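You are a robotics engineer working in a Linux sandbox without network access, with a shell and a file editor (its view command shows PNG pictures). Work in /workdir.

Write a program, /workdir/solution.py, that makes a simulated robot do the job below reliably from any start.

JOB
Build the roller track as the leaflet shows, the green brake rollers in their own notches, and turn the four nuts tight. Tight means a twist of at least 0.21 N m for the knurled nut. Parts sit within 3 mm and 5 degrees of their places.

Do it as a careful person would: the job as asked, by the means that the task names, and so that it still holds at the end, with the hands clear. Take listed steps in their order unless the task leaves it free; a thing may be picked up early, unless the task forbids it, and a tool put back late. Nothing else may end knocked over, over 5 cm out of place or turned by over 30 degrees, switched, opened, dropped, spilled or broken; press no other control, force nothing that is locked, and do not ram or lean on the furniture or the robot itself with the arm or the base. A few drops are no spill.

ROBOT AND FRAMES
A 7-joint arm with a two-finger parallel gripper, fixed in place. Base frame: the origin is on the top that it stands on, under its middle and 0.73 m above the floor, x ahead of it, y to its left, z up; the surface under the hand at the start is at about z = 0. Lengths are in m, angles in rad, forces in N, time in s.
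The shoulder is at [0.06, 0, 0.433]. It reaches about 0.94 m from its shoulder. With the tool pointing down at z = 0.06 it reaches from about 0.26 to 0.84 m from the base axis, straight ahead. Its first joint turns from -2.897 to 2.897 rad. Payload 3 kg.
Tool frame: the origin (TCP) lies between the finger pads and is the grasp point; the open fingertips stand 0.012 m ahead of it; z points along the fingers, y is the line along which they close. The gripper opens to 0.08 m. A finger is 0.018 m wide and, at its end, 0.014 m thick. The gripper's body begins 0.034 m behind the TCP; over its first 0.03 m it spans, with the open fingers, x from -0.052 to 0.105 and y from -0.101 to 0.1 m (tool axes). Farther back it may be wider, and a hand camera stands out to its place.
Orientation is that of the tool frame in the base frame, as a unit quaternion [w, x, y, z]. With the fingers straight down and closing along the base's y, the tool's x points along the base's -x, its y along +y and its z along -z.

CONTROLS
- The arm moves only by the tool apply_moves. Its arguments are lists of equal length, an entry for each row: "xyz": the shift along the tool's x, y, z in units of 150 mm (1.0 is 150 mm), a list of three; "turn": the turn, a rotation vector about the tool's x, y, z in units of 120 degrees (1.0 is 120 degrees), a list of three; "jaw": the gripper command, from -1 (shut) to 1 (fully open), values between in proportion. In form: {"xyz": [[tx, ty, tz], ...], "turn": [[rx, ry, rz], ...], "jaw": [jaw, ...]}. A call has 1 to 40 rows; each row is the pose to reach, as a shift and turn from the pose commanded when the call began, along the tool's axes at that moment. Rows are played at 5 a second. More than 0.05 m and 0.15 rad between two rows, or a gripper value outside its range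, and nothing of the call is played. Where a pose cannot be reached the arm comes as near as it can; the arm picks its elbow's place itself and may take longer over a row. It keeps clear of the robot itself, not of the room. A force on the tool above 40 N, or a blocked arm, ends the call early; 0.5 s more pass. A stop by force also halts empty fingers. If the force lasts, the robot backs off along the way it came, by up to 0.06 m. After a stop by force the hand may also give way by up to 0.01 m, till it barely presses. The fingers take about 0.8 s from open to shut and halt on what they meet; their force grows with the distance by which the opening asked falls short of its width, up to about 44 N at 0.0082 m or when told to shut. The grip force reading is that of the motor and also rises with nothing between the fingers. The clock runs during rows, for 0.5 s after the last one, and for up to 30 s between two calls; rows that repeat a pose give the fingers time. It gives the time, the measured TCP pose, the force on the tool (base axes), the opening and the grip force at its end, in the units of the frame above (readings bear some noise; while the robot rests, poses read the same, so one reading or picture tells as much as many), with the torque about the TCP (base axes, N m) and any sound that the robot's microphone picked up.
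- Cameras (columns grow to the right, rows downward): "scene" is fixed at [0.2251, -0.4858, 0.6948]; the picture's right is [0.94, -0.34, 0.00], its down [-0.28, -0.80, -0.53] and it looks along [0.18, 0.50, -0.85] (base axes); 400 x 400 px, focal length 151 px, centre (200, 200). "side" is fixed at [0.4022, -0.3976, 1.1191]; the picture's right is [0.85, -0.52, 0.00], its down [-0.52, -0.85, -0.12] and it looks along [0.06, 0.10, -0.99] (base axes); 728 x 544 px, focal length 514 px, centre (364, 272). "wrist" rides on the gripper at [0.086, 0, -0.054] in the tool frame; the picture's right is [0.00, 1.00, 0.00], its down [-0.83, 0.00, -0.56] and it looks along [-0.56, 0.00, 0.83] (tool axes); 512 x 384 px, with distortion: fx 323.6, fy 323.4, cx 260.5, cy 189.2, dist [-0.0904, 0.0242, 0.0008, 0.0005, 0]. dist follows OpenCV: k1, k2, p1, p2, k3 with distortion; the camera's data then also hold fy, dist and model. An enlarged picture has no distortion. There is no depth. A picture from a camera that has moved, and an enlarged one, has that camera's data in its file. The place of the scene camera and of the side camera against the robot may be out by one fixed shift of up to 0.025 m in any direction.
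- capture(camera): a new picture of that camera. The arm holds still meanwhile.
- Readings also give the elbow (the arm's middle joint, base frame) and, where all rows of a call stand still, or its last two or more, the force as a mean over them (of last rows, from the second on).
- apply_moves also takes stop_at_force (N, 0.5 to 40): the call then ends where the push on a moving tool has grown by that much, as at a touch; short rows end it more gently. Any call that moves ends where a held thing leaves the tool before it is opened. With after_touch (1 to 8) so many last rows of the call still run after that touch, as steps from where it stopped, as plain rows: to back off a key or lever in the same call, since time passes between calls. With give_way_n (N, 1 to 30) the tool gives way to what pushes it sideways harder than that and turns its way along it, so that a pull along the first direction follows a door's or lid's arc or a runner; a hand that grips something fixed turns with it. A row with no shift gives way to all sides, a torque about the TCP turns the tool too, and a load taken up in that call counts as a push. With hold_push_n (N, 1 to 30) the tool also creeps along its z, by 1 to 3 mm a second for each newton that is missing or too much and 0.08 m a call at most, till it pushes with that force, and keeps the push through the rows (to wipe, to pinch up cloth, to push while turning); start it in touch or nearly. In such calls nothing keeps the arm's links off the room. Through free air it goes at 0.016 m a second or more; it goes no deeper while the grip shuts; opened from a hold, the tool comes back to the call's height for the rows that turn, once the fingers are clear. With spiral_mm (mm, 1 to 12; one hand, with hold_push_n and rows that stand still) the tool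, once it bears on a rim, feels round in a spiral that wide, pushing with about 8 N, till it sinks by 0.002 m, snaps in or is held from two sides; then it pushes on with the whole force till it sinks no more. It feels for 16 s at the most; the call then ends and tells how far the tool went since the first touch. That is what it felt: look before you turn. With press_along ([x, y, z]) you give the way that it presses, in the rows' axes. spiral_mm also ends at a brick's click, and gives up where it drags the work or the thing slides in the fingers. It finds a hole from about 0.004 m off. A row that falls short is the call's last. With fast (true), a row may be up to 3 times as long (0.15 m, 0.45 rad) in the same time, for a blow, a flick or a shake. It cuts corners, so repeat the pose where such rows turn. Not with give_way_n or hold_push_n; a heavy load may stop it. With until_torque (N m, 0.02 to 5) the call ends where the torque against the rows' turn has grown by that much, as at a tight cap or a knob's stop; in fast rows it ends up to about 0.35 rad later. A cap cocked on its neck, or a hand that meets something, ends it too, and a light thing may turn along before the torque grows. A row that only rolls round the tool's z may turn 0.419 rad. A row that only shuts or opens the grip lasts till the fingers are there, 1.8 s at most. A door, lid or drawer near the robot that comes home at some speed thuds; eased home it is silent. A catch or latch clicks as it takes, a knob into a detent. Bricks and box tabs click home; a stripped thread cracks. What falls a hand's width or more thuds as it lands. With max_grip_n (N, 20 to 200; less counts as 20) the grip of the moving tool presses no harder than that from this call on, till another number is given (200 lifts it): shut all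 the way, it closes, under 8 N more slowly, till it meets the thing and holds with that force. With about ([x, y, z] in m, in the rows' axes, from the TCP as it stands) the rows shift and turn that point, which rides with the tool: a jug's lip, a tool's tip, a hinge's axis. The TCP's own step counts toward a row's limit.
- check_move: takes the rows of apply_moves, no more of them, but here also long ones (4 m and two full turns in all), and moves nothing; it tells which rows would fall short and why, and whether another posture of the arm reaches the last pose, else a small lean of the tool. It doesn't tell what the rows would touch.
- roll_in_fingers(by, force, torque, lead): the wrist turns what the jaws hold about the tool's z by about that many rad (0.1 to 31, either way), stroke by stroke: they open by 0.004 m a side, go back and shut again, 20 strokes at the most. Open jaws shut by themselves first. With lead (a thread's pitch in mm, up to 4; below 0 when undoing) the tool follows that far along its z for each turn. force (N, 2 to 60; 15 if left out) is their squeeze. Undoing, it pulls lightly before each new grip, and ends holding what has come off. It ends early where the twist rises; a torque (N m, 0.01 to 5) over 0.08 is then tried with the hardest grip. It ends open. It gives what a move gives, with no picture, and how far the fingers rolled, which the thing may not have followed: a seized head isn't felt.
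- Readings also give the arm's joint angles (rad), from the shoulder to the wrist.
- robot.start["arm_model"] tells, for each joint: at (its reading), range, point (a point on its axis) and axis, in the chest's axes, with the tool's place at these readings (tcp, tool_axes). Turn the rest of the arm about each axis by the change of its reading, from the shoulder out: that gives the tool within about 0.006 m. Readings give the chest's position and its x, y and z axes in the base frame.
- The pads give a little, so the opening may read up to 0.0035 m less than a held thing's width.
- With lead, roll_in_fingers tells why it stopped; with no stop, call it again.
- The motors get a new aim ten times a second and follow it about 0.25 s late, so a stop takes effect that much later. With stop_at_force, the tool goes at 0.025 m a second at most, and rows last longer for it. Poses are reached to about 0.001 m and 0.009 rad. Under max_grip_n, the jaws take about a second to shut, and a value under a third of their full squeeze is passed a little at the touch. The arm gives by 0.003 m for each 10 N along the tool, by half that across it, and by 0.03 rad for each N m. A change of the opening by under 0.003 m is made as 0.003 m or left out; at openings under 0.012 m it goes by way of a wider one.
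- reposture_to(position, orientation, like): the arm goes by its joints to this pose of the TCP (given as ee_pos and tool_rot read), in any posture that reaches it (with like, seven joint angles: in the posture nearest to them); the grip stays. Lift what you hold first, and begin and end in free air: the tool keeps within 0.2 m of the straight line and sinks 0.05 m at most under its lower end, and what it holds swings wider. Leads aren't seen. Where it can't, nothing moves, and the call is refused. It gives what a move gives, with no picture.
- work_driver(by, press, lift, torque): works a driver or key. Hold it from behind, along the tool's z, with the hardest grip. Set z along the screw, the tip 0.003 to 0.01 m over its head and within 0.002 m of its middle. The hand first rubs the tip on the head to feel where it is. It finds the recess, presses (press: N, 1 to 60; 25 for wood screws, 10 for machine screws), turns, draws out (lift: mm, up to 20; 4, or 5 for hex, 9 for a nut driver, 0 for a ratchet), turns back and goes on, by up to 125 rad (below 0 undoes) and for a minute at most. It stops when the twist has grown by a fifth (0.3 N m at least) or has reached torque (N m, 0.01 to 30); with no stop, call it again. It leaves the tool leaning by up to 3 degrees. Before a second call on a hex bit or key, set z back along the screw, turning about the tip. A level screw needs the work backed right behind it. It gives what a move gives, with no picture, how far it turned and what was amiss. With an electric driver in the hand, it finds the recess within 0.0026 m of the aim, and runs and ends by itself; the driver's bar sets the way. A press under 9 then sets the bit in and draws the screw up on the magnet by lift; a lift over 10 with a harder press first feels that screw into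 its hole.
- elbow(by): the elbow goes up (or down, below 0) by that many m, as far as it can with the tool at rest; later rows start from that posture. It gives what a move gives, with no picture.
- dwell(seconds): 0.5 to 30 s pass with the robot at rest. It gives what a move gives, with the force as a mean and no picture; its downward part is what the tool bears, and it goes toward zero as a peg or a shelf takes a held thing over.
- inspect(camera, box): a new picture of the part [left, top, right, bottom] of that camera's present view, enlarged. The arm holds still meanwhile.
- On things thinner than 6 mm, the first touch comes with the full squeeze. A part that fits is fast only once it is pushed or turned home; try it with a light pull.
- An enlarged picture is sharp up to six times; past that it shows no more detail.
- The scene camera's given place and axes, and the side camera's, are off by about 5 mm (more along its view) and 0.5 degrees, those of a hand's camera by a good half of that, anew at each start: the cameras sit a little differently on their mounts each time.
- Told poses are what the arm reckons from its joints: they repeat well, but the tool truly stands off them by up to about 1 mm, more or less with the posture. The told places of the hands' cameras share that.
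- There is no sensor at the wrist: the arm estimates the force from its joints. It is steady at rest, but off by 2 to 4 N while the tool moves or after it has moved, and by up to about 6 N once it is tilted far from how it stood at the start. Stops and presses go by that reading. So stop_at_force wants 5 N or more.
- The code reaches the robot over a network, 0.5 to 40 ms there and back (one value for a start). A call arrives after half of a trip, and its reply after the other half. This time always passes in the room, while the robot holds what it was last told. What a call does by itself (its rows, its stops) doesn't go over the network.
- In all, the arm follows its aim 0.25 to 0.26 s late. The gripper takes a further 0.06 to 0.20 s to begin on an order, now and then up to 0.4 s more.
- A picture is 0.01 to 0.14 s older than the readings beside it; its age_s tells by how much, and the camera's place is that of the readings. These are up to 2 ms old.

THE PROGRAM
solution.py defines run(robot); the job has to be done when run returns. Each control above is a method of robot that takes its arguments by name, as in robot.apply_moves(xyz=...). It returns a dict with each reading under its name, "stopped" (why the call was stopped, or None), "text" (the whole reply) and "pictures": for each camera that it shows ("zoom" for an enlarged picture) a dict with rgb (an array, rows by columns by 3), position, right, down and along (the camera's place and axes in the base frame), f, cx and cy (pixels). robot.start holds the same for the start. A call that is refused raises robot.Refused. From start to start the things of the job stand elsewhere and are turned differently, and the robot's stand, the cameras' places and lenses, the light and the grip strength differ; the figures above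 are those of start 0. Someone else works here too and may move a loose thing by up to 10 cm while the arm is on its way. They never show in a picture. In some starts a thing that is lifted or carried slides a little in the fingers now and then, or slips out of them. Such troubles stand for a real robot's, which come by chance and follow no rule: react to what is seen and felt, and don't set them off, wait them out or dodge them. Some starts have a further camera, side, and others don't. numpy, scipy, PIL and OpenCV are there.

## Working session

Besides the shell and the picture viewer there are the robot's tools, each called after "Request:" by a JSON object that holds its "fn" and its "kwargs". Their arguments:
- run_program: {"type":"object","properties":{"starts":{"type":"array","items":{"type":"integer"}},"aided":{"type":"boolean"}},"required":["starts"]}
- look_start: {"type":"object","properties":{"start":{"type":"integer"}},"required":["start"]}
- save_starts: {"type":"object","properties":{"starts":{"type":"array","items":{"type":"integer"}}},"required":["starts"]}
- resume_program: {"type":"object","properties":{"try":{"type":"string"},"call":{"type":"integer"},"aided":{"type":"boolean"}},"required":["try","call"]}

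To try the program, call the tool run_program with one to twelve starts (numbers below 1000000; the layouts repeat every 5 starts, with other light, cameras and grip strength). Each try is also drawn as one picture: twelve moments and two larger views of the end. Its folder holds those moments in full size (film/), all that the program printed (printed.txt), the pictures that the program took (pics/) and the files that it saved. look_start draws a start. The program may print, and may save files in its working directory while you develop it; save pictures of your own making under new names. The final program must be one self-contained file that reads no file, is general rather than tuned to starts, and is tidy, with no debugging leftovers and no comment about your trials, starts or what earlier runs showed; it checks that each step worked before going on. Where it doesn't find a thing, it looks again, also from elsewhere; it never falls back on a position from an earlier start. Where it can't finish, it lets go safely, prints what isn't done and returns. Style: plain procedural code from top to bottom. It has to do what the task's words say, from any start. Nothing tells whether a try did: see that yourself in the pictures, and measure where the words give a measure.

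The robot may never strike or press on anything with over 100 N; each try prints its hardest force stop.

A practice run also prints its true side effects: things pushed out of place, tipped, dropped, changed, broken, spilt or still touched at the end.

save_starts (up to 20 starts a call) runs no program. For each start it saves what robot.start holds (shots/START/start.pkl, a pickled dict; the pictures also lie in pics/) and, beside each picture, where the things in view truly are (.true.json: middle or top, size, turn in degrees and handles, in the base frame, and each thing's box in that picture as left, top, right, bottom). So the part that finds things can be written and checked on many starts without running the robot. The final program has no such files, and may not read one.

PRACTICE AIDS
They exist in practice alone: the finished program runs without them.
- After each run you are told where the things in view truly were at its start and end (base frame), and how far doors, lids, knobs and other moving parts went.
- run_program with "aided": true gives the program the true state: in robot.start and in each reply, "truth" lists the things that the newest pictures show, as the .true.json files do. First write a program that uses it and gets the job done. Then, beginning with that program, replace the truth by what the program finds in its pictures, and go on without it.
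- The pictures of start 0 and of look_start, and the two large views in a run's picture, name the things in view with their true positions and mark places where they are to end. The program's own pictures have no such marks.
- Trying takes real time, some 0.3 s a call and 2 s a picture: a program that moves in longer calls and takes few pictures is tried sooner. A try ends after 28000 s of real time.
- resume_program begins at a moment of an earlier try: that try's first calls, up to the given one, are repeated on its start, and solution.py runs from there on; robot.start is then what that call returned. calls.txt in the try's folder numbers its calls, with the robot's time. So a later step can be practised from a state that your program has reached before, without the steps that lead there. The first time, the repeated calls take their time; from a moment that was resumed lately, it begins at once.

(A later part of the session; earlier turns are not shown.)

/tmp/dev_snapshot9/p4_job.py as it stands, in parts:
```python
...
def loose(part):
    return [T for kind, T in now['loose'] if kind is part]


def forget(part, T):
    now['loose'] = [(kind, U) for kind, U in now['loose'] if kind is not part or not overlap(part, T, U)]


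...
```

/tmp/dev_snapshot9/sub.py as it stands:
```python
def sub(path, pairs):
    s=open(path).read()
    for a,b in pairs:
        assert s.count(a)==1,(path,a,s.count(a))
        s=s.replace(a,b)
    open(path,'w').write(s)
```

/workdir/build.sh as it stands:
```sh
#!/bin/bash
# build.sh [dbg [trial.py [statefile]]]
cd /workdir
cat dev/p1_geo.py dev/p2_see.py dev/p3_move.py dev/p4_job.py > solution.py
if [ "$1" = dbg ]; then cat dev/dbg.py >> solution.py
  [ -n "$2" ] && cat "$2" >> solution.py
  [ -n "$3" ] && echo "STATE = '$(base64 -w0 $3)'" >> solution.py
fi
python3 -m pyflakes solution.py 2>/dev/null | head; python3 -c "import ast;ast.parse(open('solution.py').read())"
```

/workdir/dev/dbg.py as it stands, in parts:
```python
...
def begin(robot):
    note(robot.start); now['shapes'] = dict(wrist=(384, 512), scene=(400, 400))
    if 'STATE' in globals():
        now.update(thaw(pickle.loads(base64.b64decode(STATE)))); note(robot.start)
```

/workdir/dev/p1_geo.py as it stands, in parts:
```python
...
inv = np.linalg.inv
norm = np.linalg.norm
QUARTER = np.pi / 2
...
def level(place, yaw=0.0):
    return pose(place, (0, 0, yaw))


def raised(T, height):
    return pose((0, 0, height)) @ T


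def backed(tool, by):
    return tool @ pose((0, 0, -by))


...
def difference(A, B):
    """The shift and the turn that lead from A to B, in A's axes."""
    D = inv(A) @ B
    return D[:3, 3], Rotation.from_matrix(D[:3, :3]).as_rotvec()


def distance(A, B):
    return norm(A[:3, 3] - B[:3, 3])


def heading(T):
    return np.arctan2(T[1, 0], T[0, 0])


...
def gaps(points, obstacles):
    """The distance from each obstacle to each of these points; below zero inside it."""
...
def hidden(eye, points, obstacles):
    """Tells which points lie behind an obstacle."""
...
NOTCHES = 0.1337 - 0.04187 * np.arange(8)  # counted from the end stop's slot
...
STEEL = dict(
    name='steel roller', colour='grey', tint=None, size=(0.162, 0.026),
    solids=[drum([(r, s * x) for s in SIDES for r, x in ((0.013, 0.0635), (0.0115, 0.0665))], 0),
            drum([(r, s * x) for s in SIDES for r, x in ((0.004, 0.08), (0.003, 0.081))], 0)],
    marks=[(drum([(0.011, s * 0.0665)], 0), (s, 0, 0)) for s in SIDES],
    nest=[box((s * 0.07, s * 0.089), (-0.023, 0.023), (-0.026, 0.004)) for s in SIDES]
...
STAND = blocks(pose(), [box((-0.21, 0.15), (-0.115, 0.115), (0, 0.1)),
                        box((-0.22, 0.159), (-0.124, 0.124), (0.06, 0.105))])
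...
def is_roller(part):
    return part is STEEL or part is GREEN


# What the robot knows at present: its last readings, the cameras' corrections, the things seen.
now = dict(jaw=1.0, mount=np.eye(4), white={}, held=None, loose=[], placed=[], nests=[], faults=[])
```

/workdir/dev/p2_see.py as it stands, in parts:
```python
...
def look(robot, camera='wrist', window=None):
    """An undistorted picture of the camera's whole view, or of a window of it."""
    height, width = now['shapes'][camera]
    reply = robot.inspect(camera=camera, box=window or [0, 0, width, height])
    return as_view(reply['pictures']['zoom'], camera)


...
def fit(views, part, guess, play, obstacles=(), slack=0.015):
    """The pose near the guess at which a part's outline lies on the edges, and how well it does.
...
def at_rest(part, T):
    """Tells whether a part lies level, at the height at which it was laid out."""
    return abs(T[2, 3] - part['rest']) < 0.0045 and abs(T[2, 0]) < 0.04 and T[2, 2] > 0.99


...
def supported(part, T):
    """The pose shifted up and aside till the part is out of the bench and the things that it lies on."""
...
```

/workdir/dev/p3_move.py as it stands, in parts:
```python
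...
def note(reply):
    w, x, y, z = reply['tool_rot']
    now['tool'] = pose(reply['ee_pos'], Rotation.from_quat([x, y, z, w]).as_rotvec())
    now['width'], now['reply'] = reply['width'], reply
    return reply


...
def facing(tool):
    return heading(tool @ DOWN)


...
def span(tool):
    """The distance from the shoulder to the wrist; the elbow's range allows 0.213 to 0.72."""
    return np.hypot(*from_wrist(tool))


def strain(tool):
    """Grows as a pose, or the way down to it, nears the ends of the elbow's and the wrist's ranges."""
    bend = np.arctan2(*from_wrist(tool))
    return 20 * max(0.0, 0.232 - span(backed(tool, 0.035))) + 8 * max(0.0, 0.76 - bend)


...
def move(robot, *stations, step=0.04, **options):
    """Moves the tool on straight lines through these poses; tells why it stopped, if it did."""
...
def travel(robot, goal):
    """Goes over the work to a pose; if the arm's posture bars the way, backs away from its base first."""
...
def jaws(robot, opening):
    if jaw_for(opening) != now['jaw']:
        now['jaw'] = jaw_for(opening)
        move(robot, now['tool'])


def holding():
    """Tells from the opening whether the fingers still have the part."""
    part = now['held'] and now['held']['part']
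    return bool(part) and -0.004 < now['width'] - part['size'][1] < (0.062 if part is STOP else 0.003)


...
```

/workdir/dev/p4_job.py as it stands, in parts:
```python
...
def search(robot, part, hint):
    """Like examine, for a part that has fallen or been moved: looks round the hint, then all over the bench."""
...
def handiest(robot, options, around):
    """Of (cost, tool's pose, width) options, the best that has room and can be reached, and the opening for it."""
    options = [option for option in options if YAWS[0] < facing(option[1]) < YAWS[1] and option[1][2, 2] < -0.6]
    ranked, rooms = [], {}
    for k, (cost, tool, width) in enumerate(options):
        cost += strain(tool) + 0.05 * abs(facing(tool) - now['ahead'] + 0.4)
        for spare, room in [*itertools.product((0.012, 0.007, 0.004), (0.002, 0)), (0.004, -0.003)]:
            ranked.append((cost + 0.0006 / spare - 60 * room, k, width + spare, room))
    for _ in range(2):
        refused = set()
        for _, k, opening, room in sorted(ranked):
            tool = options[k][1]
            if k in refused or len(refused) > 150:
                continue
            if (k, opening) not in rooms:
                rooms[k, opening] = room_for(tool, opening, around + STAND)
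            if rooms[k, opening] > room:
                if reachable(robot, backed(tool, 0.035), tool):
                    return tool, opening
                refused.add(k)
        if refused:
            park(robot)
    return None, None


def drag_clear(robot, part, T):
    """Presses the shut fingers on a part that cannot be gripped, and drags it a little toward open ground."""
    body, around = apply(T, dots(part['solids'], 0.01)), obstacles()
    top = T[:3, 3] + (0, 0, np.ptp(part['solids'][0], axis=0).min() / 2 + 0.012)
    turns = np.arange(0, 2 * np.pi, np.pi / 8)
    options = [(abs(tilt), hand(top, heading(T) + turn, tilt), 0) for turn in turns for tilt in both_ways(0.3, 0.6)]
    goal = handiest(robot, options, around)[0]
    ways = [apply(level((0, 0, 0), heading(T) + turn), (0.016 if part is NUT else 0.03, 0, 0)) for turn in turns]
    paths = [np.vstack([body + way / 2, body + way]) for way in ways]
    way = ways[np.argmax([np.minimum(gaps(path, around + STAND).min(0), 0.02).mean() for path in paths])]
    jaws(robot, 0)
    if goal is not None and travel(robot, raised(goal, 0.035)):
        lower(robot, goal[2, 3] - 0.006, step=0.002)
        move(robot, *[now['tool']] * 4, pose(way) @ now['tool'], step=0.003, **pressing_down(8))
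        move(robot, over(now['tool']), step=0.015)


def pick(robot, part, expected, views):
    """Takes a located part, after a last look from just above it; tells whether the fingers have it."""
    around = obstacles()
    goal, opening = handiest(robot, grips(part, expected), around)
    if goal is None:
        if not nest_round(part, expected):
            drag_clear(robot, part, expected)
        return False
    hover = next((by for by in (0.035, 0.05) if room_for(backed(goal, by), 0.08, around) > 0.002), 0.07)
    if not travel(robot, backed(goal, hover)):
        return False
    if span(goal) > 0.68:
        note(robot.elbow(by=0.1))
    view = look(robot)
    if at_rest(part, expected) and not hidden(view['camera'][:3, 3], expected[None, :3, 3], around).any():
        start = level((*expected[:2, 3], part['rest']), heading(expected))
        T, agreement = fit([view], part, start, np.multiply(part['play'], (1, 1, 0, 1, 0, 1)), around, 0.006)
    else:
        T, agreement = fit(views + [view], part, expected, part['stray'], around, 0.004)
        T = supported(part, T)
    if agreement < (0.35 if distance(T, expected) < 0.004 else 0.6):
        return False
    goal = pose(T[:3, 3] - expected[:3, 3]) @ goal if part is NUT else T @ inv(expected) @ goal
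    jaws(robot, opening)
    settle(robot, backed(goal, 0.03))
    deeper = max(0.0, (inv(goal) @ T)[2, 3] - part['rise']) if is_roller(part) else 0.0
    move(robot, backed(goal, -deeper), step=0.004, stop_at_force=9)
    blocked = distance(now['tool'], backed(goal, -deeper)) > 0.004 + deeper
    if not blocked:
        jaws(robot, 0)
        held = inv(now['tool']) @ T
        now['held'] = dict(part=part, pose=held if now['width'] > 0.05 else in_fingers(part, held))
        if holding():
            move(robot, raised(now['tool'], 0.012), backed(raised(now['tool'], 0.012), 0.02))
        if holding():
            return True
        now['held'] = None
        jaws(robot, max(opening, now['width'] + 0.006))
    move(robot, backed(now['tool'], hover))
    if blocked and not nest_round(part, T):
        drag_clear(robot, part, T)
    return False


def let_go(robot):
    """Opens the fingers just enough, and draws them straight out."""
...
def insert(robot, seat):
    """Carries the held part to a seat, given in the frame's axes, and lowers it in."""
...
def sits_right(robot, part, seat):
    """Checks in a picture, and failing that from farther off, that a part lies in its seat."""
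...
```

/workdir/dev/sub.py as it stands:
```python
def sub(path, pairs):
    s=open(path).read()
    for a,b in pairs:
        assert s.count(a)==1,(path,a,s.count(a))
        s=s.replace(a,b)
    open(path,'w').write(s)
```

```bash
cd /workdir; grep -n "install" runs/058_start73/log.txt | tail -2 | cut -c1-120; ./lg 058_start73 668 690 260 | grep -v "view [0-9]* wrist" | head -40; grep -h "handiest \[[0-9.]*, -1[2-5]" runs/0[45]*/log.txt | cut -c1-100 | sort -k4 | awk '{$1="";$2=""; print}' | tail -50
```

```text
954:[ 673  944.7]  install (, nut, [186.0, 81.0, 71.0, 0.0, 0.0, 0.0])
1149:[ 836 1212.0]  <- install True
[ 668 940.1] . apply 1 [660.7,-285.7,79.7,97.5,0.2,0.0] w 0.0256 F [-1.0,-0.3,1.0] M 0.9 G 32.8
[ 669 940.8] . apply 1 [660.8,-285.6,79.7,93.9,0.0,0.0] w 0.0262 F [-3.6,0.8,1.2] M 0.69 G 32.7
[ 670 942.5] . apply 1 [661.3,-285.9,79.3,93.1,0.0,0.0] w 0.0362 F [0.1,-1.0,1.1] M 0.23 G 0.1
[ 670 942.5] <- wring 0.5267
[ 671 943.4] . apply 2 [660.6,-285.9,109.0,93.0,0.0,0.0] w 0.0362 F [0.3,-0.9,0.4] M 0.04 G 0.2
[ 672 944.7] . apply 1 [660.8,-285.9,109.1,93.0,0.0,0.0] w 0.08 F [0.3,-0.8,0.4] M 0.06 G 0.1
[ 672 944.7] <- tighten (True,0.5267)
[ 672 944.7] sits_right (,nut,[186.0,-81.0,71.0,0.0,0.0,0.0])
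[ 673 944.7] fit ((view79),nut,[661.1,-286.3,71.0,-0.1,0.0,0.0]) -> ([661.0,-286.4,71.8,-0.1,0.0,0.0],0.8103)
[ 673 944.7] <- sits_right True
[ 673 944.7] <- install True
[ 673 944.7] install (,nut,[186.0,81.0,71.0,0.0,0.0,0.0])
[ 673 944.7] locate (,nut,[9.3,-141.2,8.7,69.2,0.0,0.0])
[ 674 950.7] . apply 27 [-125.9,-234.2,132.4,90.2,0.0,-0.2] w 0.08 F [1.0,-0.3,0.2] M 0.18 G 0.0 q [-2.5,0.2,0.0,2.9,-0.8,0.0,-3.2] 
[ 675 950.7] stock (view80,(nut)) nut [10,-142,9,51]
[ 675 950.7] <- locate ([9.8,-141.5,8.7,51.0,0.0,0.0],(view80))
[ 675 950.7] pick (,nut,[9.8,-141.5,8.7,51.0,0.0,0.0],(view80))
[ 676 950.7] handiest [10.5,-145.5,18.1,-80.0,34.4,0.0] 0.04
[ 677 958.5] . apply 27 [13.9,-165.1,47.1,-80.0,34.2,-0.2] w 0.08 F [0.2,-0.7,2.3] M 0.35 G 0.1 q [-0.8,0.7,-0.5,2.8,0.9,0.5,-0.9] 
[ 678 958.5] fit ((view81),nut,[9.8,-141.5,8.7,51.0,0.0,0.0]) -> ([9.0,-142.0,8.7,51.0,0.0,0.0],0.6417)
[ 679 959.7] . apply 1 [13.8,-165.2,47.0,-80.0,34.2,-0.2] w 0.04 F [0.1,-0.5,2.1] M 0.34 G 0.1
[ 680 960.4] . apply 1 [12.7,-163.1,43.0,-80.0,34.1,-0.1] w 0.04 F [0.5,-1.0,1.7] M 0.4 G 0.0
[ 681 962.5] . apply 8 s9 [9.6,-145.7,18.2,-79.8,34.7,0.3] w 0.04 F [0.4,-1.6,1.4] M 0.37 G 0.2 q [-0.9,0.8,-0.3,2.8,1.1,0.4,-1.0] 
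[ 682 963.6] . apply 1 [9.7,-145.8,18.0,-79.8,34.5,0.3] w 0.0254 F [0.4,-1.5,1.2] M 0.35 G 32.2
[ 683 964.6] . apply 2 [11.2,-156.5,46.9,-79.8,34.7,0.3] w 0.0254 F [1.3,-0.8,1.3] M 0.38 G 32.2
[ 683 964.6] <- pick True
[ 683 964.6] set_down ()
[ 684 964.6] handiest [571.7,-415.2,17.6,12.9,34.5,-0.0] 0.0374
[ 685 970.5] . apply 25 [571.7,-416.6,32.8,12.6,34.6,-0.2] w 0.0254 F [0.9,-0.3,0.3] M 0.37 G 31.7 q [-0.3,1.3,-0.5,1.1,0.1,1.2,-0.8] 
[ 686 971.2] . apply 1 [571.7,-415.0,33.4,13.0,34.5,-0.1] w 0.0254 F [0.3,-0.4,-0.8] M 0.21 G 32.1
[ 687 974.0] . apply 10 s9 [571.5,-415.4,17.8,13.0,34.5,-0.1] w 0.0254 F [0.3,0.8,1.5] M 0.36 G 31.8 q [-0.3,1.4,-0.5,1.1,0.1,1.2,-0.8] stopped in row 10: TOUCH
[ 688 974.9] . apply 1 [571.5,-415.4,17.8,13.0,34.5,-0.1] w 0.0365 F [0.5,0.6,1.1] M 0.35 G 0.1
[ 689 975.8] . apply 2 [588.1,-410.9,42.7,13.0,34.5,-0.1] w 0.0365 F [0.2,-0.3,0.4] M 0.29 G 0.1
[ 690 977.1] . apply 1 [588.0,-411.1,42.4,13.0,34.5,-0.1] w 0.0796 F [0.5,-0.4,0.2] M 0.29 G 0.0
[ 690 977.1] <- set_down [567.7,-416.3,8.5,13.0,0.0,-0.0]
[ 690 977.1] search (,nut,[567.7,-416.3,8.5,13.0,0.0,-0.0])
  906.0] handiest [10.1, -145.3, 18.1, -80.0, 34.4, 0.0] 0.04
  950.7] handiest [10.5, -145.5, 18.1, -80.0, 34.4, 0.0] 0.04
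  982.4] handiest [13.6, -159.5, 17.3, 90.0, -22.9, 0.0] 0.04
  158.9] handiest [474.5, -123.5, 75.0, 67.5, 0.0, 0.0] 0.012
  1045.5] handiest [9.1, -145.2, 18.1, -80.0, 34.4, 0.0] 0.04
  1280.9] handiest [9.2, -145.1, 18.1, -83.6, 34.4, 0.0] 0.04
  954.0] handiest [9.3, -145.1, 18.0, -82.6, 34.4, -0.0] 0.04
  1403.0] handiest [9.3, -145.1, 18.1, -80.0, 34.4, 0.0] 0.04
  1049.4] handiest [9.3, -145.1, 18.1, -81.8, 34.4, -0.0] 0.04
  957.9] handiest [9.3, -145.2, 18.1, -80.0, 34.4, 0.0] 0.04
  1077.9] handiest [9.3, -145.4, 18.2, -80.2, 34.4, 0.0] 0.04
  926.2] handiest [9.3, -145.5, 18.3, -79.4, 34.4, 0.0] 0.04
  1229.7] handiest [9.3, -145.7, 18.1, -80.0, 34.4, 0.0] 0.04
  1221.2] handiest [9.3, -145.8, 18.6, -80.1, 34.4, -0.0] 0.04
  1341.8] handiest [9.3, -146.3, 18.1, -80.0, 34.4, 0.0] 0.04
  1324.4] handiest [9.4, -144.9, 17.8, -81.6, 34.4, -0.0] 0.04
  1482.7] handiest [9.4, -144.9, 17.9, -81.3, 34.4, 0.0] 0.04
  1120.8] handiest [9.4, -145.0, 18.0, -81.1, 34.4, -0.0] 0.04
  1180.4] handiest [9.4, -145.2, 18.1, -79.5, 34.4, -0.0] 0.04
  1426.2] handiest [9.4, -145.2, 18.2, -81.8, 34.4, 0.0] 0.04
  1351.8] handiest [9.4, -145.2, 18.3, -79.0, 34.4, 0.0] 0.04
  1022.0] handiest [9.4, -145.3, 18.2, -80.5, 34.4, 0.0] 0.04
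  1382.3] handiest [9.4, -145.5, 18.1, -79.5, 34.4, 0.0] 0.04
  1098.8] handiest [9.4, -145.5, 18.1, -80.0, 34.4, 0.0] 0.04
  1456.3] handiest [9.5, -144.9, 18.0, -80.3, 34.4, 0.0] 0.04
  1151.7] handiest [9.5, -145.0, 17.9, -79.5, 34.4, 0.0] 0.04
  1198.9] handiest [9.5, -145.2, 18.1, -80.0, 34.4, 0.0] 0.04
  980.5] handiest [9.5, -145.3, 18.2, -79.9, 34.4, 0.0] 0.04
  1251.6] handiest [9.6, -145.0, 17.9, -79.4, 34.4, 0.0] 0.04
  904.9] handiest [9.6, -145.1, 18.1, -80.0, 34.4, 0.0] 0.04
  1000.3] handiest [9.6, -145.3, 18.1, -80.0, 34.4, 0.0] 0.04
  1390.6] handiest [9.6, -145.4, 18.1, -80.0, 34.4, 0.0] 0.04
  1302.3] handiest [9.7, -145.1, 18.1, -80.0, 34.4, 0.0] 0.04
  1300.0] handiest [9.9, -144.8, 18.1, -80.0, 34.4, 0.0] 0.04
```

```bash
cd /workdir/dev; cat show.py; python3 show.py a.png 3 0.9 058_start68:70,71,76,81 058_start73:80,81 2>&1 | tail -3
```

```text
"""show.py out cols scale run:view[,view] ... : draws logged views with the known things"""
from off import *
out=[]
for a in sys.argv[4:]:
    r,ns=a.split(':');d=glob.glob(f'/workdir/runs/{r}*')[0] if not r.startswith('/') else r
    for n in ns.split(','):
        plain=n.endswith('p');n=int(n.rstrip('p'))
        v=load(f'{d}/v{n:03d}.pkl');im=canvas(v)
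        try: nx=thaw(pickle.load(open(f'{d}/v{n+1:03d}.pkl','rb'))['now'])
        except FileNotFoundError: nx=now
        if not plain:
            for p,T in nx['loose']: draw(im,v,p,T,(0,255,0) if p is not GREEN else (255,255,0))
            for p,T in now['placed']: draw(im,v,p,T,(255,0,255))
            if now['held']: draw(im,v,now['held']['part'],v['tool']@(nx['held'] or now['held'])['pose'],(0,0,255))
        cv2.putText(im,f'{r}:{n}',(3,12),0,.45,(0,255,255),1);out.append(im)
mont(out,'/workdir/v/'+sys.argv[1],int(sys.argv[2]),float(sys.argv[3]))
```

View /workdir/v/a.png

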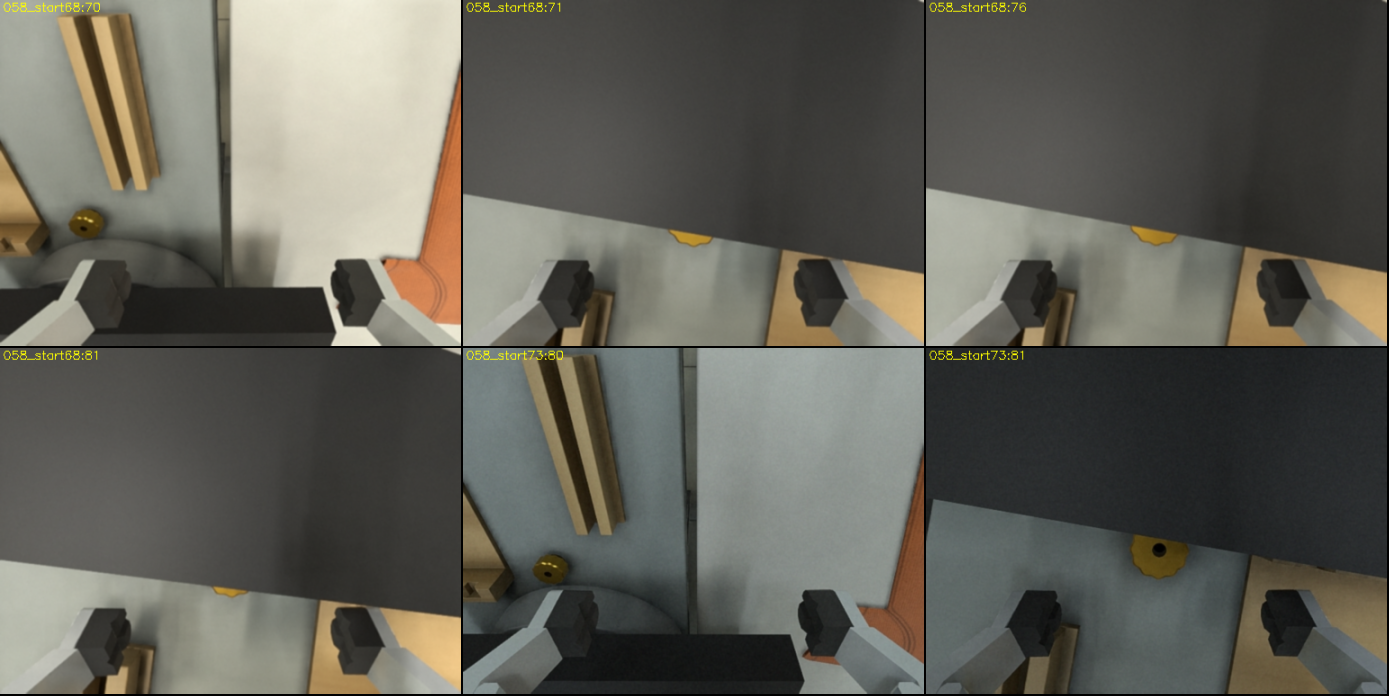

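```bash
cd /workdir; ./lg 058_start65 262 445 190 | grep -v "view [0-9]* wrist" | grep -E "pick|handiest|s9|hold_push|stopped|fit" | cut -c1-215 | head -90
```

```text
[ 262 263.8] pick (,steel roller,[246.9,-220.6,14.4,99.0,-2.0,0.4],(view45,view46,view47))
[ 263 263.8] handiest [246.9,-220.8,18.4,99.0,-2.0,0.4] 0.03
[ 265 278.8] fit ((view45,view46,view47,view48),steel roller,[246.9,-220.6,14.4,99.0,-2.0,0.4]) -> ([247.0,-220.4,14.6,99.0,-2.1,0.4],0.6556)
[ 268 283.0] . apply 8 s9 [247.0,-221.0,25.0,99.2,-2.2,0.2] w 0.0304 F [-0.3,1.1,1.4] M 0.0 G 0.0 q [-0.7,0.7,-0.3,2.8,-0.7,-0.4,-2.0] stopped in row 8: TOUCH
[ 270 283.7] handiest [247.0,-220.4,39.6,76.5,0.0,0.0] 0.012
[ 273 291.2] . apply 21 s9 [247.1,-220.3,40.1,76.6,-0.2,0.1] w 0.0 F [-1.0,0.8,1.7] M 0.06 G 25.6 q [-0.6,0.7,-0.3,2.8,-0.6,-0.4,-1.7] stopped in row 20: TOUCH
[ 274 293.8] . apply 14 {'hold_push_n': 8,'press_along': [0.004047450106432282,-0.0018988037536357342,0.9999900062960335]} [249.6,-235.4,38.6,76.5,-0.1,0.1] w 0.0 F [0.0,-0.4,0.9] M 0.0 G 0.
[ 275 295.3] <- pick False
[ 285 309.1] pick (,steel roller,[246.6,-225.9,14.0,91.7,-0.2,-0.0],(view50,view51,view52))
[ 286 309.1] handiest [246.6,-225.9,18.0,91.7,-0.2,-0.0] 0.03
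[ 288 324.2] fit ((view50,view51,view52,view53),steel roller,[246.6,-225.9,14.0,91.7,-0.2,-0.0]) -> ([244.5,-225.4,12.3,91.5,-0.6,-0.0],0.6201)
[ 292 329.0] . apply 8 s9 [246.8,-225.6,24.7,91.6,-0.6,0.2] w 0.0299 F [-0.7,0.9,0.5] M 0.01 G 0.1 q [-0.9,0.7,-0.0,2.8,-0.0,-0.4,-2.5] stopped in row 8: TOUCH
[ 294 329.7] handiest [246.5,-225.3,38.7,69.0,0.0,0.0] 0.012
[ 297 337.4] . apply 21 s9 [247.1,-225.7,37.9,69.0,-0.3,-0.0] w 0.0 F [-0.9,1.7,0.0] M -0.08 G 28.7 q [-0.9,0.7,0.0,2.8,0.0,-0.3,-2.1] stopped in row 21: TOUCH
[ 298 340.7] . apply 14 {'hold_push_n': 8,'press_along': [0.004430937711702641,0.0006164086789539963,0.9999899933656013]} [258.9,-252.6,37.8,68.9,-0.3,0.1] w 0.0 F [-3.0,2.7,8.0] M -0.06 G 2
[ 299 342.2] <- pick False
[ 308 354.6] pick (,steel roller,[247.2,-251.9,14.2,91.8,-0.1,0.0],(view55,view56,view57))
[ 309 354.6] handiest [247.2,-251.9,18.2,91.8,-0.1,0.0] 0.03
[ 311 367.5] fit ((view55,view56,view57,view58),steel roller,[247.2,-251.9,14.2,91.8,-0.1,0.0]) -> ([245.2,-251.7,12.9,91.7,-0.3,0.0],0.6747)
[ 314 372.1] . apply 8 s9 [247.1,-251.7,24.5,91.8,-0.1,-0.2] w 0.0299 F [-0.9,1.1,1.3] M -0.1 G 0.1 q [-0.9,0.7,-0.0,2.8,-0.1,-0.3,-2.5] stopped in row 8: TOUCH
[ 316 372.8] handiest [247.2,-251.7,39.3,91.7,0.0,0.0] 0.012
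[ 319 380.1] . apply 21 s9 [247.1,-251.8,38.0,91.6,-0.0,0.2] w 0.0 F [0.4,0.2,0.4] M -0.01 G 28.9 q [-0.9,0.6,-0.1,2.8,-0.1,-0.3,-2.4] stopped in row 21: TOUCH
[ 320 382.8] . apply 14 {'hold_push_n': 8,'press_along': [4.000400040046585e-05,-0.0028282828282823903,0.9999959995999601]} [255.3,-267.7,38.4,91.8,0.1,0.2] w 0.0 F [0.2,1.2,2.6] M -0.03 G 0
[ 321 384.4] <- pick False
[ 324 387.0] pick (,steel roller,[248.4,-263.5,18.4,93.6,1.1,0.0],(view59))
[ 325 387.0] handiest [248.4,-263.5,22.4,93.6,1.1,0.0] 0.03
[ 327 389.5] fit ((view59,view60),steel roller,[248.4,-263.5,18.4,93.6,1.1,0.0]) -> ([246.9,-261.5,13.0,93.5,-0.4,0.0],0.6674)
[ 332 395.2] . apply 8 s9 [247.3,-260.9,24.6,93.6,-0.4,-0.1] w 0.0297 F [-0.5,1.0,1.1] M 0.16 G 0.0 q [-0.9,0.7,-0.1,2.7,-0.2,-0.3,-2.4] stopped in row 8: TOUCH
[ 334 395.9] handiest [246.9,-261.5,38.0,3.5,0.0,0.0] 0.012
[ 337 405.3] . apply 21 s9 [247.1,-262.2,38.4,3.8,-0.1,0.2] w 0.0 F [0.2,1.0,1.2] M -0.05 G 28.6 q [-1.0,0.6,0.1,2.8,0.3,-0.3,-1.3] stopped in row 21: TOUCH
[ 338 408.0] . apply 14 {'hold_push_n': 8,'press_along': [0.0021319293961029277,-0.003933559871683892,0.9999899909418023]} [253.4,-275.9,38.0,3.8,0.0,0.0] w 0.0 F [-0.7,1.6,1.1] M -0.06 G 0.
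[ 339 409.5] <- pick False
[ 348 423.9] pick (,steel roller,[250.7,-274.4,13.0,96.9,-0.0,-0.0],(view62,view63,view64))
[ 348 423.9] handiest False None
[ 349 423.9] handiest [250.7,-274.4,38.0,6.9,0.0,0.0] 0.012
[ 352 446.7] . apply 21 s9 [250.1,-274.0,37.8,7.0,0.0,0.0] w 0.0 F [-0.5,2.0,0.8] M 0.25 G 26.0 q [-1.1,0.7,0.2,2.7,0.6,-0.2,-1.6] stopped in row 20: TOUCH
[ 353 448.7] . apply 14 {'hold_push_n': 8,'press_along': [-5.65498543381447e-16,-3.45645402267217e-17,1.0]} [251.9,-279.5,38.8,7.1,-0.1,-0.0] w 0.0 F [-0.9,1.9,0.8] M -0.02 G 0.1 q [-1.1,0.7
[ 354 450.2] <- pick False
[ 364 464.7] pick (,steel roller,[250.5,-275.8,12.9,96.9,-0.0,-0.0],(view66,view67,view68))
[ 364 464.7] handiest False None
[ 365 464.7] handiest [250.5,-275.8,37.9,51.9,0.0,0.0] 0.012
[ 368 485.6] . apply 20 s9 [250.6,-276.2,41.2,52.0,0.3,-0.0] w 0.0 F [-0.5,1.6,2.3] M 0.11 G 27.8 q [-1.0,0.6,0.1,2.7,0.3,-0.2,-2.1] stopped in row 18: TOUCH
[ 369 488.2] . apply 15 {'hold_push_n': 8,'press_along': [-0.004471776411178952,4.5997700115232376e-05,0.999990000499975]} [251.7,-289.8,38.2,52.0,0.2,0.2] w 0.0 F [0.5,2.4,-0.7] M 0.01 G 27
[ 370 489.7] <- pick False
[ 379 502.8] pick (,steel roller,[250.4,-278.1,12.3,96.9,0.2,0.0],(view70,view71,view72))
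[ 379 502.8] handiest False None
[ 380 502.8] handiest [250.4,-278.1,37.3,51.9,0.0,0.0] 0.012
[ 383 533.6] . apply 21 s9 [250.9,-279.2,39.5,51.4,-0.1,-0.0] w 0.0 F [0.9,2.5,0.7] M -0.06 G 18.7 q [-1.0,0.6,0.1,2.7,0.4,-0.2,-2.2] stopped in row 19: TOUCH
[ 384 535.8] . apply 14 {'hold_push_n': 8,'press_along': [0.0018017153289772317,0.0008678628776649483,0.9999980003159501]} [251.8,-286.4,38.0,51.4,-0.0,0.1] w 0.0 F [-0.9,2.2,0.4] M -0.22 G 
[ 385 537.3] <- pick False
[ 388 540.9] pick (,steel roller,[252.2,-284.1,18.0,96.9,1.2,0.0],(view73))
[ 388 540.9] handiest False None
[ 389 540.9] handiest [252.2,-284.1,43.0,29.4,0.0,0.0] 0.012
[ 392 556.6] . apply 21 s9 [252.4,-284.3,38.2,29.7,-0.2,-0.1] w 0.0 F [-1.4,1.8,2.3] M 0.02 G 28.0 q [-1.1,0.7,0.2,2.7,0.5,-0.2,-1.9] 
[ 393 558.4] . apply 14 {'hold_push_n': 8,'press_along': [0.003865568557377528,0.0010233563088817448,0.9999920050288369]} [252.2,-286.5,38.0,29.7,-0.1,-0.1] w 0.0 F [-0.4,1.6,-0.7] M -0.03 G
[ 394 559.9] <- pick False
[ 411 598.7] pick (,steel roller,[251.6,-285.2,12.4,96.9,0.5,0.0],(view79,view80,view81))
[ 411 598.7] handiest False None
[ 412 598.7] handiest [251.6,-285.2,37.4,29.4,0.0,0.0] 0.012
[ 415 627.4] . apply 21 s9 [251.6,-285.2,38.0,29.5,-0.1,0.1] w 0.0 F [-0.2,0.7,1.1] M -0.06 G 28.4 q [-1.1,0.7,0.3,2.6,0.9,-0.2,-2.2] stopped in row 21: TOUCH
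[ 416 631.0] . apply 15 {'hold_push_n': 8,'press_along': [0.0024437165288820097,-0.00142383483515929,0.9999960004639461]} [255.5,-315.3,38.2,29.5,-0.1,-0.0] w 0.0 F [-0.3,1.4,9.4] M -0.11 G 
[ 417 632.5] <- pick False
[ 427 649.0] pick (,steel roller,[255.1,-313.9,13.2,96.9,0.2,0.0],(view83,view84,view85))
[ 428 649.0] handiest [255.1,-313.8,17.2,96.9,0.2,0.0] 0.03
[ 430 660.8] fit ((view83,view84,view85,view86),steel roller,[255.1,-313.9,13.2,96.9,0.2,0.0]) -> ([255.2,-313.7,13.3,96.9,-0.1,0.0],0.701)
[ 435 666.4] . apply 8 s9 [255.7,-313.5,17.1,96.9,0.0,-0.2] w 0.0306 F [-0.5,1.4,-0.7] M 0.14 G 0.0 q [-1.0,0.7,-0.0,2.6,-0.0,-0.2,-2.7] 
[ 437 668.2] <- pick True
[ 439 670.2] fit ((view87),frame,[475.4,-205.4,0.0,-0.0,0.0,0.0]) -> ([475.4,-205.4,0.0,-0.0,0.0,0.0],0.7345)
[ 441 678.6] . apply 24 s9 [316.0,-206.3,40.6,90.0,-1.4,0.2] w 0.0251 F [-4.1,0.6,3.4] M -0.12 G 36.8 q [-0.7,0.6,0.1,2.7,0.1,-0.2,-2.4] stopped in row 24: TOUCH
[ 445 681.7] fit ((view88),steel roller,[316.0,-205.3,36.0,90.0,0.0,0.0]) -> ([316.2,-205.9,37.1,90.0,-0.3,-0.0],0.9056)
```

```bash
cd /workdir; grep -n "view [0-9]* wrist" runs/058_start65/log.txt | awk -F'[][]' '{split($2,a," "); if (a[1]>262 && a[1]<445) printf "%s:%s ", a[1], $3}' | sed 's/  */ /g; s/ view//g; s/ wrist//g'
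```

```text
265: 48 279: 49 281: 50 283: 51 285: 52 288: 53 302: 54 304: 55 306: 56 308: 57 311: 58 324: 59 327: 60 342: 61 344: 62 346: 63 348: 64 358: 65 360: 66 362: 67 364: 68 373: 69 375: 70 377: 71 379: 72 388: 73 397: 74 399: 75 401: 76 403: 77 405: 78 407: 79 409: 80 411: 81 421: 82 423: 83 425: 84 427: 85 430: 86 439: 87 
```

```bash
cd /workdir/dev; python3 show.py a.png 3 0.9 058_start65:46p,48p,53p,63p,71p,86p 2>&1 | tail -3; cd ..; grep "40 N" runs/058_start65/log.txt | cut -c1-150;  grep "40 N" runs/058_start7[45]/log.txt | cut -c1-190
```

```text
[ 274  293.8]    . apply 14 {'hold_push_n': 8, 'press_along': [0.004047450106432282, -0.0018988037536357342, 0.9999900062960335]} [249.6, -235.4, 38.6
[ 320  382.8]    . apply 14 {'hold_push_n': 8, 'press_along': [4.000400040046585e-05, -0.0028282828282823903, 0.9999959995999601]} [255.3, -267.7, 38.
[ 338  408.0]    . apply 14 {'hold_push_n': 8, 'press_along': [0.0021319293961029277, -0.003933559871683892, 0.9999899909418023]} [253.4, -275.9, 38.0
[ 353  448.7]    . apply 14 {'hold_push_n': 8, 'press_along': [-5.65498543381447e-16, -3.45645402267217e-17, 1.0]} [251.9, -279.5, 38.8, 7.1, -0.1, -0
[ 369  488.2]    . apply 15 {'hold_push_n': 8, 'press_along': [-0.004471776411178952, 4.5997700115232376e-05, 0.999990000499975]} [251.7, -289.8, 38.2
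[ 384  535.8]    . apply 14 {'hold_push_n': 8, 'press_along': [0.0018017153289772317, 0.0008678628776649483, 0.9999980003159501]} [251.8, -286.4, 38.0
[ 393  558.4]    . apply 14 {'hold_push_n': 8, 'press_along': [0.003865568557377528, 0.0010233563088817448, 0.9999920050288369]} [252.2, -286.5, 38.0,
[ 660 1049.9]    . apply 14  [290.0, -123.7, 78.4, 45.5, -0.0, -0.3] w 0.0375 F [-0.8, 1.0, 0.4] M -0.09 G 0.2 q [-0.4, 0.5, -0.2, 3.0, -0.3, -0.3, -1
[ 664 1059.6]    . apply 14  [289.5, -123.4, 78.5, 76.2, -0.1, -0.2] w 0.0276 F [-1.2, 0.8, 1.8] M 0.04 G 20.9 q [-0.3, 0.5, -0.3, 3.0, -0.5, -0.4, -1
runs/058_start74/log.txt:[ 537  676.4]    . apply 14  [288.9, -123.7, 78.0, 72.8, 0.1, 0.1] w 0.0267 F [2.0, 0.0, 0.1] M -0.15 G 24.5 q [-0.3, 0.5, -0.3, 3.0, -0.5, -0.3, -1.4] stopped in ro
runs/058_start74/log.txt:[ 539  680.8]    . apply 14  [289.3, -123.3, 79.1, 52.5, -0.1, -0.1] w 0.0271 F [0.8, -0.5, 4.4] M 0.05 G 28.7 q [-0.3, 0.5, -0.3, 3.0, -0.4, -0.3, -1.1] stopped in 
runs/058_start75/log.txt:[ 389  496.4]    . apply 14  [288.4, -286.2, 79.1, 51.2, -0.2, 0.1] w 0.0268 F [1.8, 1.6, 0.0] M 0.13 G 19.3 q [-0.9, 0.5, -0.0, 2.7, -0.3, -0.1, -1.6] stopped in ro
```

View /workdir/v/a.png

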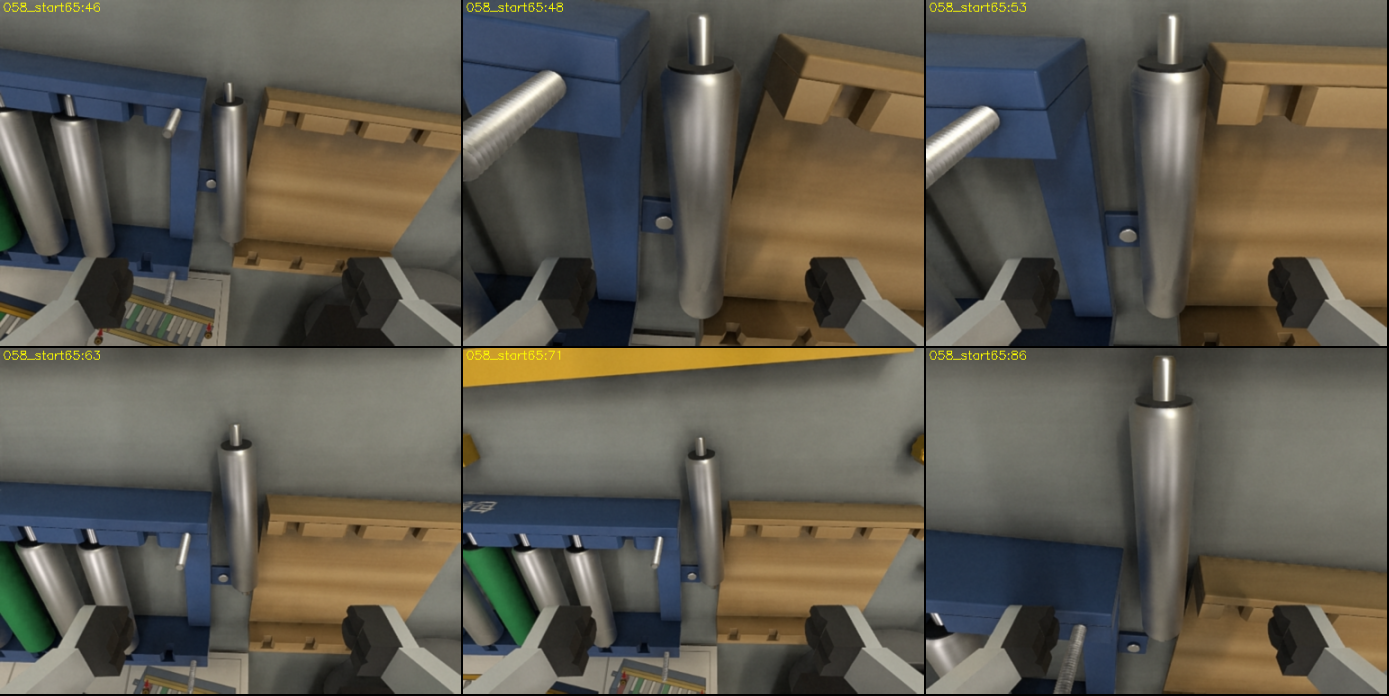

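```bash
cd /workdir; python3 - <<'E'
import sys; sys.path.insert(0,'dev')
from sub import sub
sub('dev/p4_job.py',[
('''    paths = [np.vstack([body + way / 2, body + way]) for way in ways]
    way = ways[np.argmax([np.minimum(gaps(path, around + STAND).min(0), 0.02).mean() for path in paths])]
''','''    rooms = [gaps(np.vstack([body + way / 2, body + way]), around + STAND).min(0).clip(max=0.02) for way in ways]
    way = ways[np.argmax([room.mean() + min(room.min(), 0) for room in rooms])]
'''),
('''        cost += strain(tool) + 0.05 * abs(facing(tool) - now['ahead'] + 0.4)
''','''        cost += strain(tool) + 0.05 * abs(facing(tool) - now['ahead'] + 0.4)
        cost += 0.3 * sum(distance(tool, T) < 0.005 and norm(difference(tool, T)[1]) < 0.1 for T in now['missed'])
'''),
('''def pick(robot, part, expected, views):
    """Takes a located part, after a last look from just above it; tells whether the fingers have it."""
''','''def last_look(robot, part, expected, views, around):
    """The pose of a part just under the hand, if it shows about where it was seen before."""
    view = look(robot)
    if at_rest(part, expected) and not hidden(view['camera'][:3, 3], expected[None, :3, 3], around).any():
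        start = level((*expected[:2, 3], part['rest']), heading(expected))
        T, agreement = fit([view], part, start, np.multiply(part['play'], (1, 1, 0, 1, 0, 1)), around, 0.006)
    else:
        T, agreement = fit(views + [view], part, expected, part['stray'], around, 0.004)
        T = supported(part, T)
    return T if agreement > (0.35 if distance(T, expected) < 0.004 else 0.6) else None


def pick(robot, part, expected, views):
    """Takes a located part; tells whether the fingers have it. A grip that can't be made is noted as missed."""
'''),
('''    if not travel(robot, backed(goal, hover)):
        return False
    if span(goal) > 0.68:
        note(robot.elbow(by=0.1))
    view = look(robot)
    if at_rest(part, expected) and not hidden(view['camera'][:3, 3], expected[None, :3, 3], around).any():
        start = level((*expected[:2, 3], part['rest']), heading(expected))
        T, agreement = fit([view], part, start, np.multiply(part['play'], (1, 1, 0, 1, 0, 1)), around, 0.006)
    else:
        T, agreement = fit(views + [view], part, expected, part['stray'], around, 0.004)
        T = supported(part, T)
    if agreement < (0.35 if distance(T, expected) < 0.004 else 0.6):
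        return False
''','''    now['missed'].append(goal)
    if not travel(robot, backed(goal, hover)):
        return False
    if span(goal) > 0.68:
        note(robot.elbow(by=0.1))
    T = last_look(robot, part, expected, views, around)
    if T is None:
        move(robot, backed(goal, hover + 0.035))
        T = last_look(robot, part, expected, views, around)
    if T is None:
        return False
'''),
('''    deeper = max(0.0, (inv(goal) @ T)[2, 3] - part['rise']) if is_roller(part) else 0.0
    move(robot, backed(goal, -deeper), step=0.004, stop_at_force=9)
    blocked = distance(now['tool'], backed(goal, -deeper)) > 0.004 + deeper
''','''    if is_roller(part):  # as deep as it goes; it is enough if the fingertips come level with the axis
        goal = backed(goal, min(0.0, part['rise'] - (inv(goal) @ T)[2, 3]))
    move(robot, goal, step=0.004, stop_at_force=9)
    blocked = distance(now['tool'], goal) > (0.009 if is_roller(part) else 0.004)
'''),
('''        if holding():
            move(robot, raised(now['tool'], 0.012), backed(raised(now['tool'], 0.012), 0.02))
''','''        if holding():
            now['missed'].pop()
            move(robot, raised(now['tool'], 0.012), backed(raised(now['tool'], 0.012), 0.02))
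'''),
])
sub('dev/p1_geo.py',[("nests=[], faults=[])","nests=[], missed=[], faults=[])")])
E
cat > dev/t_v.py <<'E'
def trial(robot):
    begin(robot); now['missed'] = []
    T = min(loose(STEEL), key=lambda T: abs(T[0, 3] - .213)); forget(STEEL, T); now['nests'].append((STEEL, T))
    now['jaw'] = 1.0
    lost, views = search(robot, STEEL, level((.246, -.22, .02), QUARTER))
    for _ in range(6):
        if pick(robot, STEEL, lost, views):
            seat = level((NOTCHES[7], 0, 0.036), QUARTER)
            if insert(robot, seat):
                let_go(robot); sits_right(robot, STEEL, seat); return
            lost = now['tool'] @ now['held']['pose']
        now['held'] = None; jaws(robot, .08)
        lost, views = search(robot, STEEL, lost)
E
ls runs/058_start65/*.state runs/058_start68/*.state | xargs -n1 basename | tr '\n' ' '; ./build.sh dbg dev/t_v.py runs/058_start65/$(ls runs/058_start65 | grep state | awk -F'[s.]' '$2+0<252' | tail -1); sed -n 250,256p runs/058_start65/calls.txt | cut -c1-150; awk 'length>120' dev/p?_*.py
```

```text
s0026.state s0046.state s0071.state s0094.state s0112.state s0202.state s0221.state s0240.state s0445.state s0467.state s0489.state s0510.state s0598.state s0687.state s0824.state s0026.state s0048.state s0074.state s0095.state s0113.state s0203.state s0223.state s0245.state s0265.state s0287.state s0307.state s0327.state s0414.state s0502.state s0639.state s0760.state 250 246.5 s apply_moves
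251 247.4 s apply_moves
252 249.4 s apply_moves
253 250.9 s apply_moves
254 253.1 s apply_moves
255 253.1 s inspect
256 259.3 s apply_moves
```

Request:
{"fn": "resume_program", "kwargs": {"try": "058_start65", "call": 253}}

```text
start 65: the program ran to its end; ended at 304 s after 27 calls; force stops 0; side effects: none; picture: runs/059_start65/film.png
truly, at the start (base frame, m): steel roller middle [0.213, -0.208, 0.026], turned 0.0 degrees; steel roller middle [0.783, -0.208, 0.026], turned 0.0 degrees; steel roller middle [0.121, -0.208, 0.026], turned 0.0 degrees; green brake roller middle [0.829, -0.208, 0.026], turned 0.0 degrees; steel roller middle [0.737, -0.208, 0.026], turned 0.0 degrees; steel roller middle [0.075, -0.208, 0.026], turned 0.0 degrees; green brake roller middle [0.875, -0.208, 0.026], turned 0.0 degrees; steel roller middle [0.167, -0.208, 0.026], turned 0.0 degrees; end stop middle [-0.045, -0.25, 0.038], turned 0.0 degrees; guide rail middle [0.331, -0.405, 0.009], turned 6.0 degrees; guide rail middle [0.637, -0.343, 0.009], turned -1.0 degrees; knurled nut middle [-0.02, -0.379, 0.009], turned -91.0 degrees; knurled nut middle [0.08, -0.354, 0.009], turned -57.0 degrees; knurled nut middle [0.024, -0.289, 0.009], turned -117.0 degrees; knurled nut middle [0.006, -0.226, 0.009], turned -89.0 degrees; track leaflet middle [0.439, 0.022, 0.133], turned -1.0 degrees
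truly, at the end (base frame, m): steel roller middle [0.484, -0.205, 0.036], turned 0.0 degrees; steel roller middle [0.525, -0.204, 0.037], turned 0.0 degrees; steel roller middle [0.357, -0.205, 0.036], turned 0.0 degrees; green brake roller middle [0.567, -0.206, 0.036], turned 0.0 degrees; steel roller middle [0.609, -0.205, 0.037], turned 0.0 degrees; steel roller middle [0.315, -0.204, 0.036], turned 0.0 degrees; green brake roller middle [0.441, -0.205, 0.036], turned 0.0 degrees; steel roller middle [0.4, -0.205, 0.036], turned 0.0 degrees; end stop middle [-0.045, -0.25, 0.038], turned 0.0 degrees; guide rail middle [0.331, -0.405, 0.009], turned 6.0 degrees; guide rail middle [0.637, -0.343, 0.009], turned -1.0 degrees; knurled nut middle [-0.02, -0.379, 0.009], turned -91.0 degrees; knurled nut middle [0.08, -0.354, 0.009], turned -57.0 degrees; knurled nut middle [0.024, -0.289, 0.009], turned -117.0 degrees; knurled nut middle [0.006, -0.226, 0.009], turned -89.0 degrees; track leaflet middle [0.439, 0.022, 0.133], turned -1.0 degrees
10 search steel roller, [246.0, -220.0, 20.0, 90.0,  -> ([246.8, -220.9, 14.8, 99.1, -
clock 303.7 calls 27 views 7 real 386 j5 (0.902, 3)
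```

```bash
cd /workdir; ./build.sh dbg; rm -f runs/05[0-6]*/v*.pkl; df -h /workdir | tail -1
```

```text
/dev/vda        252G  7.7G   74G  10% /
```

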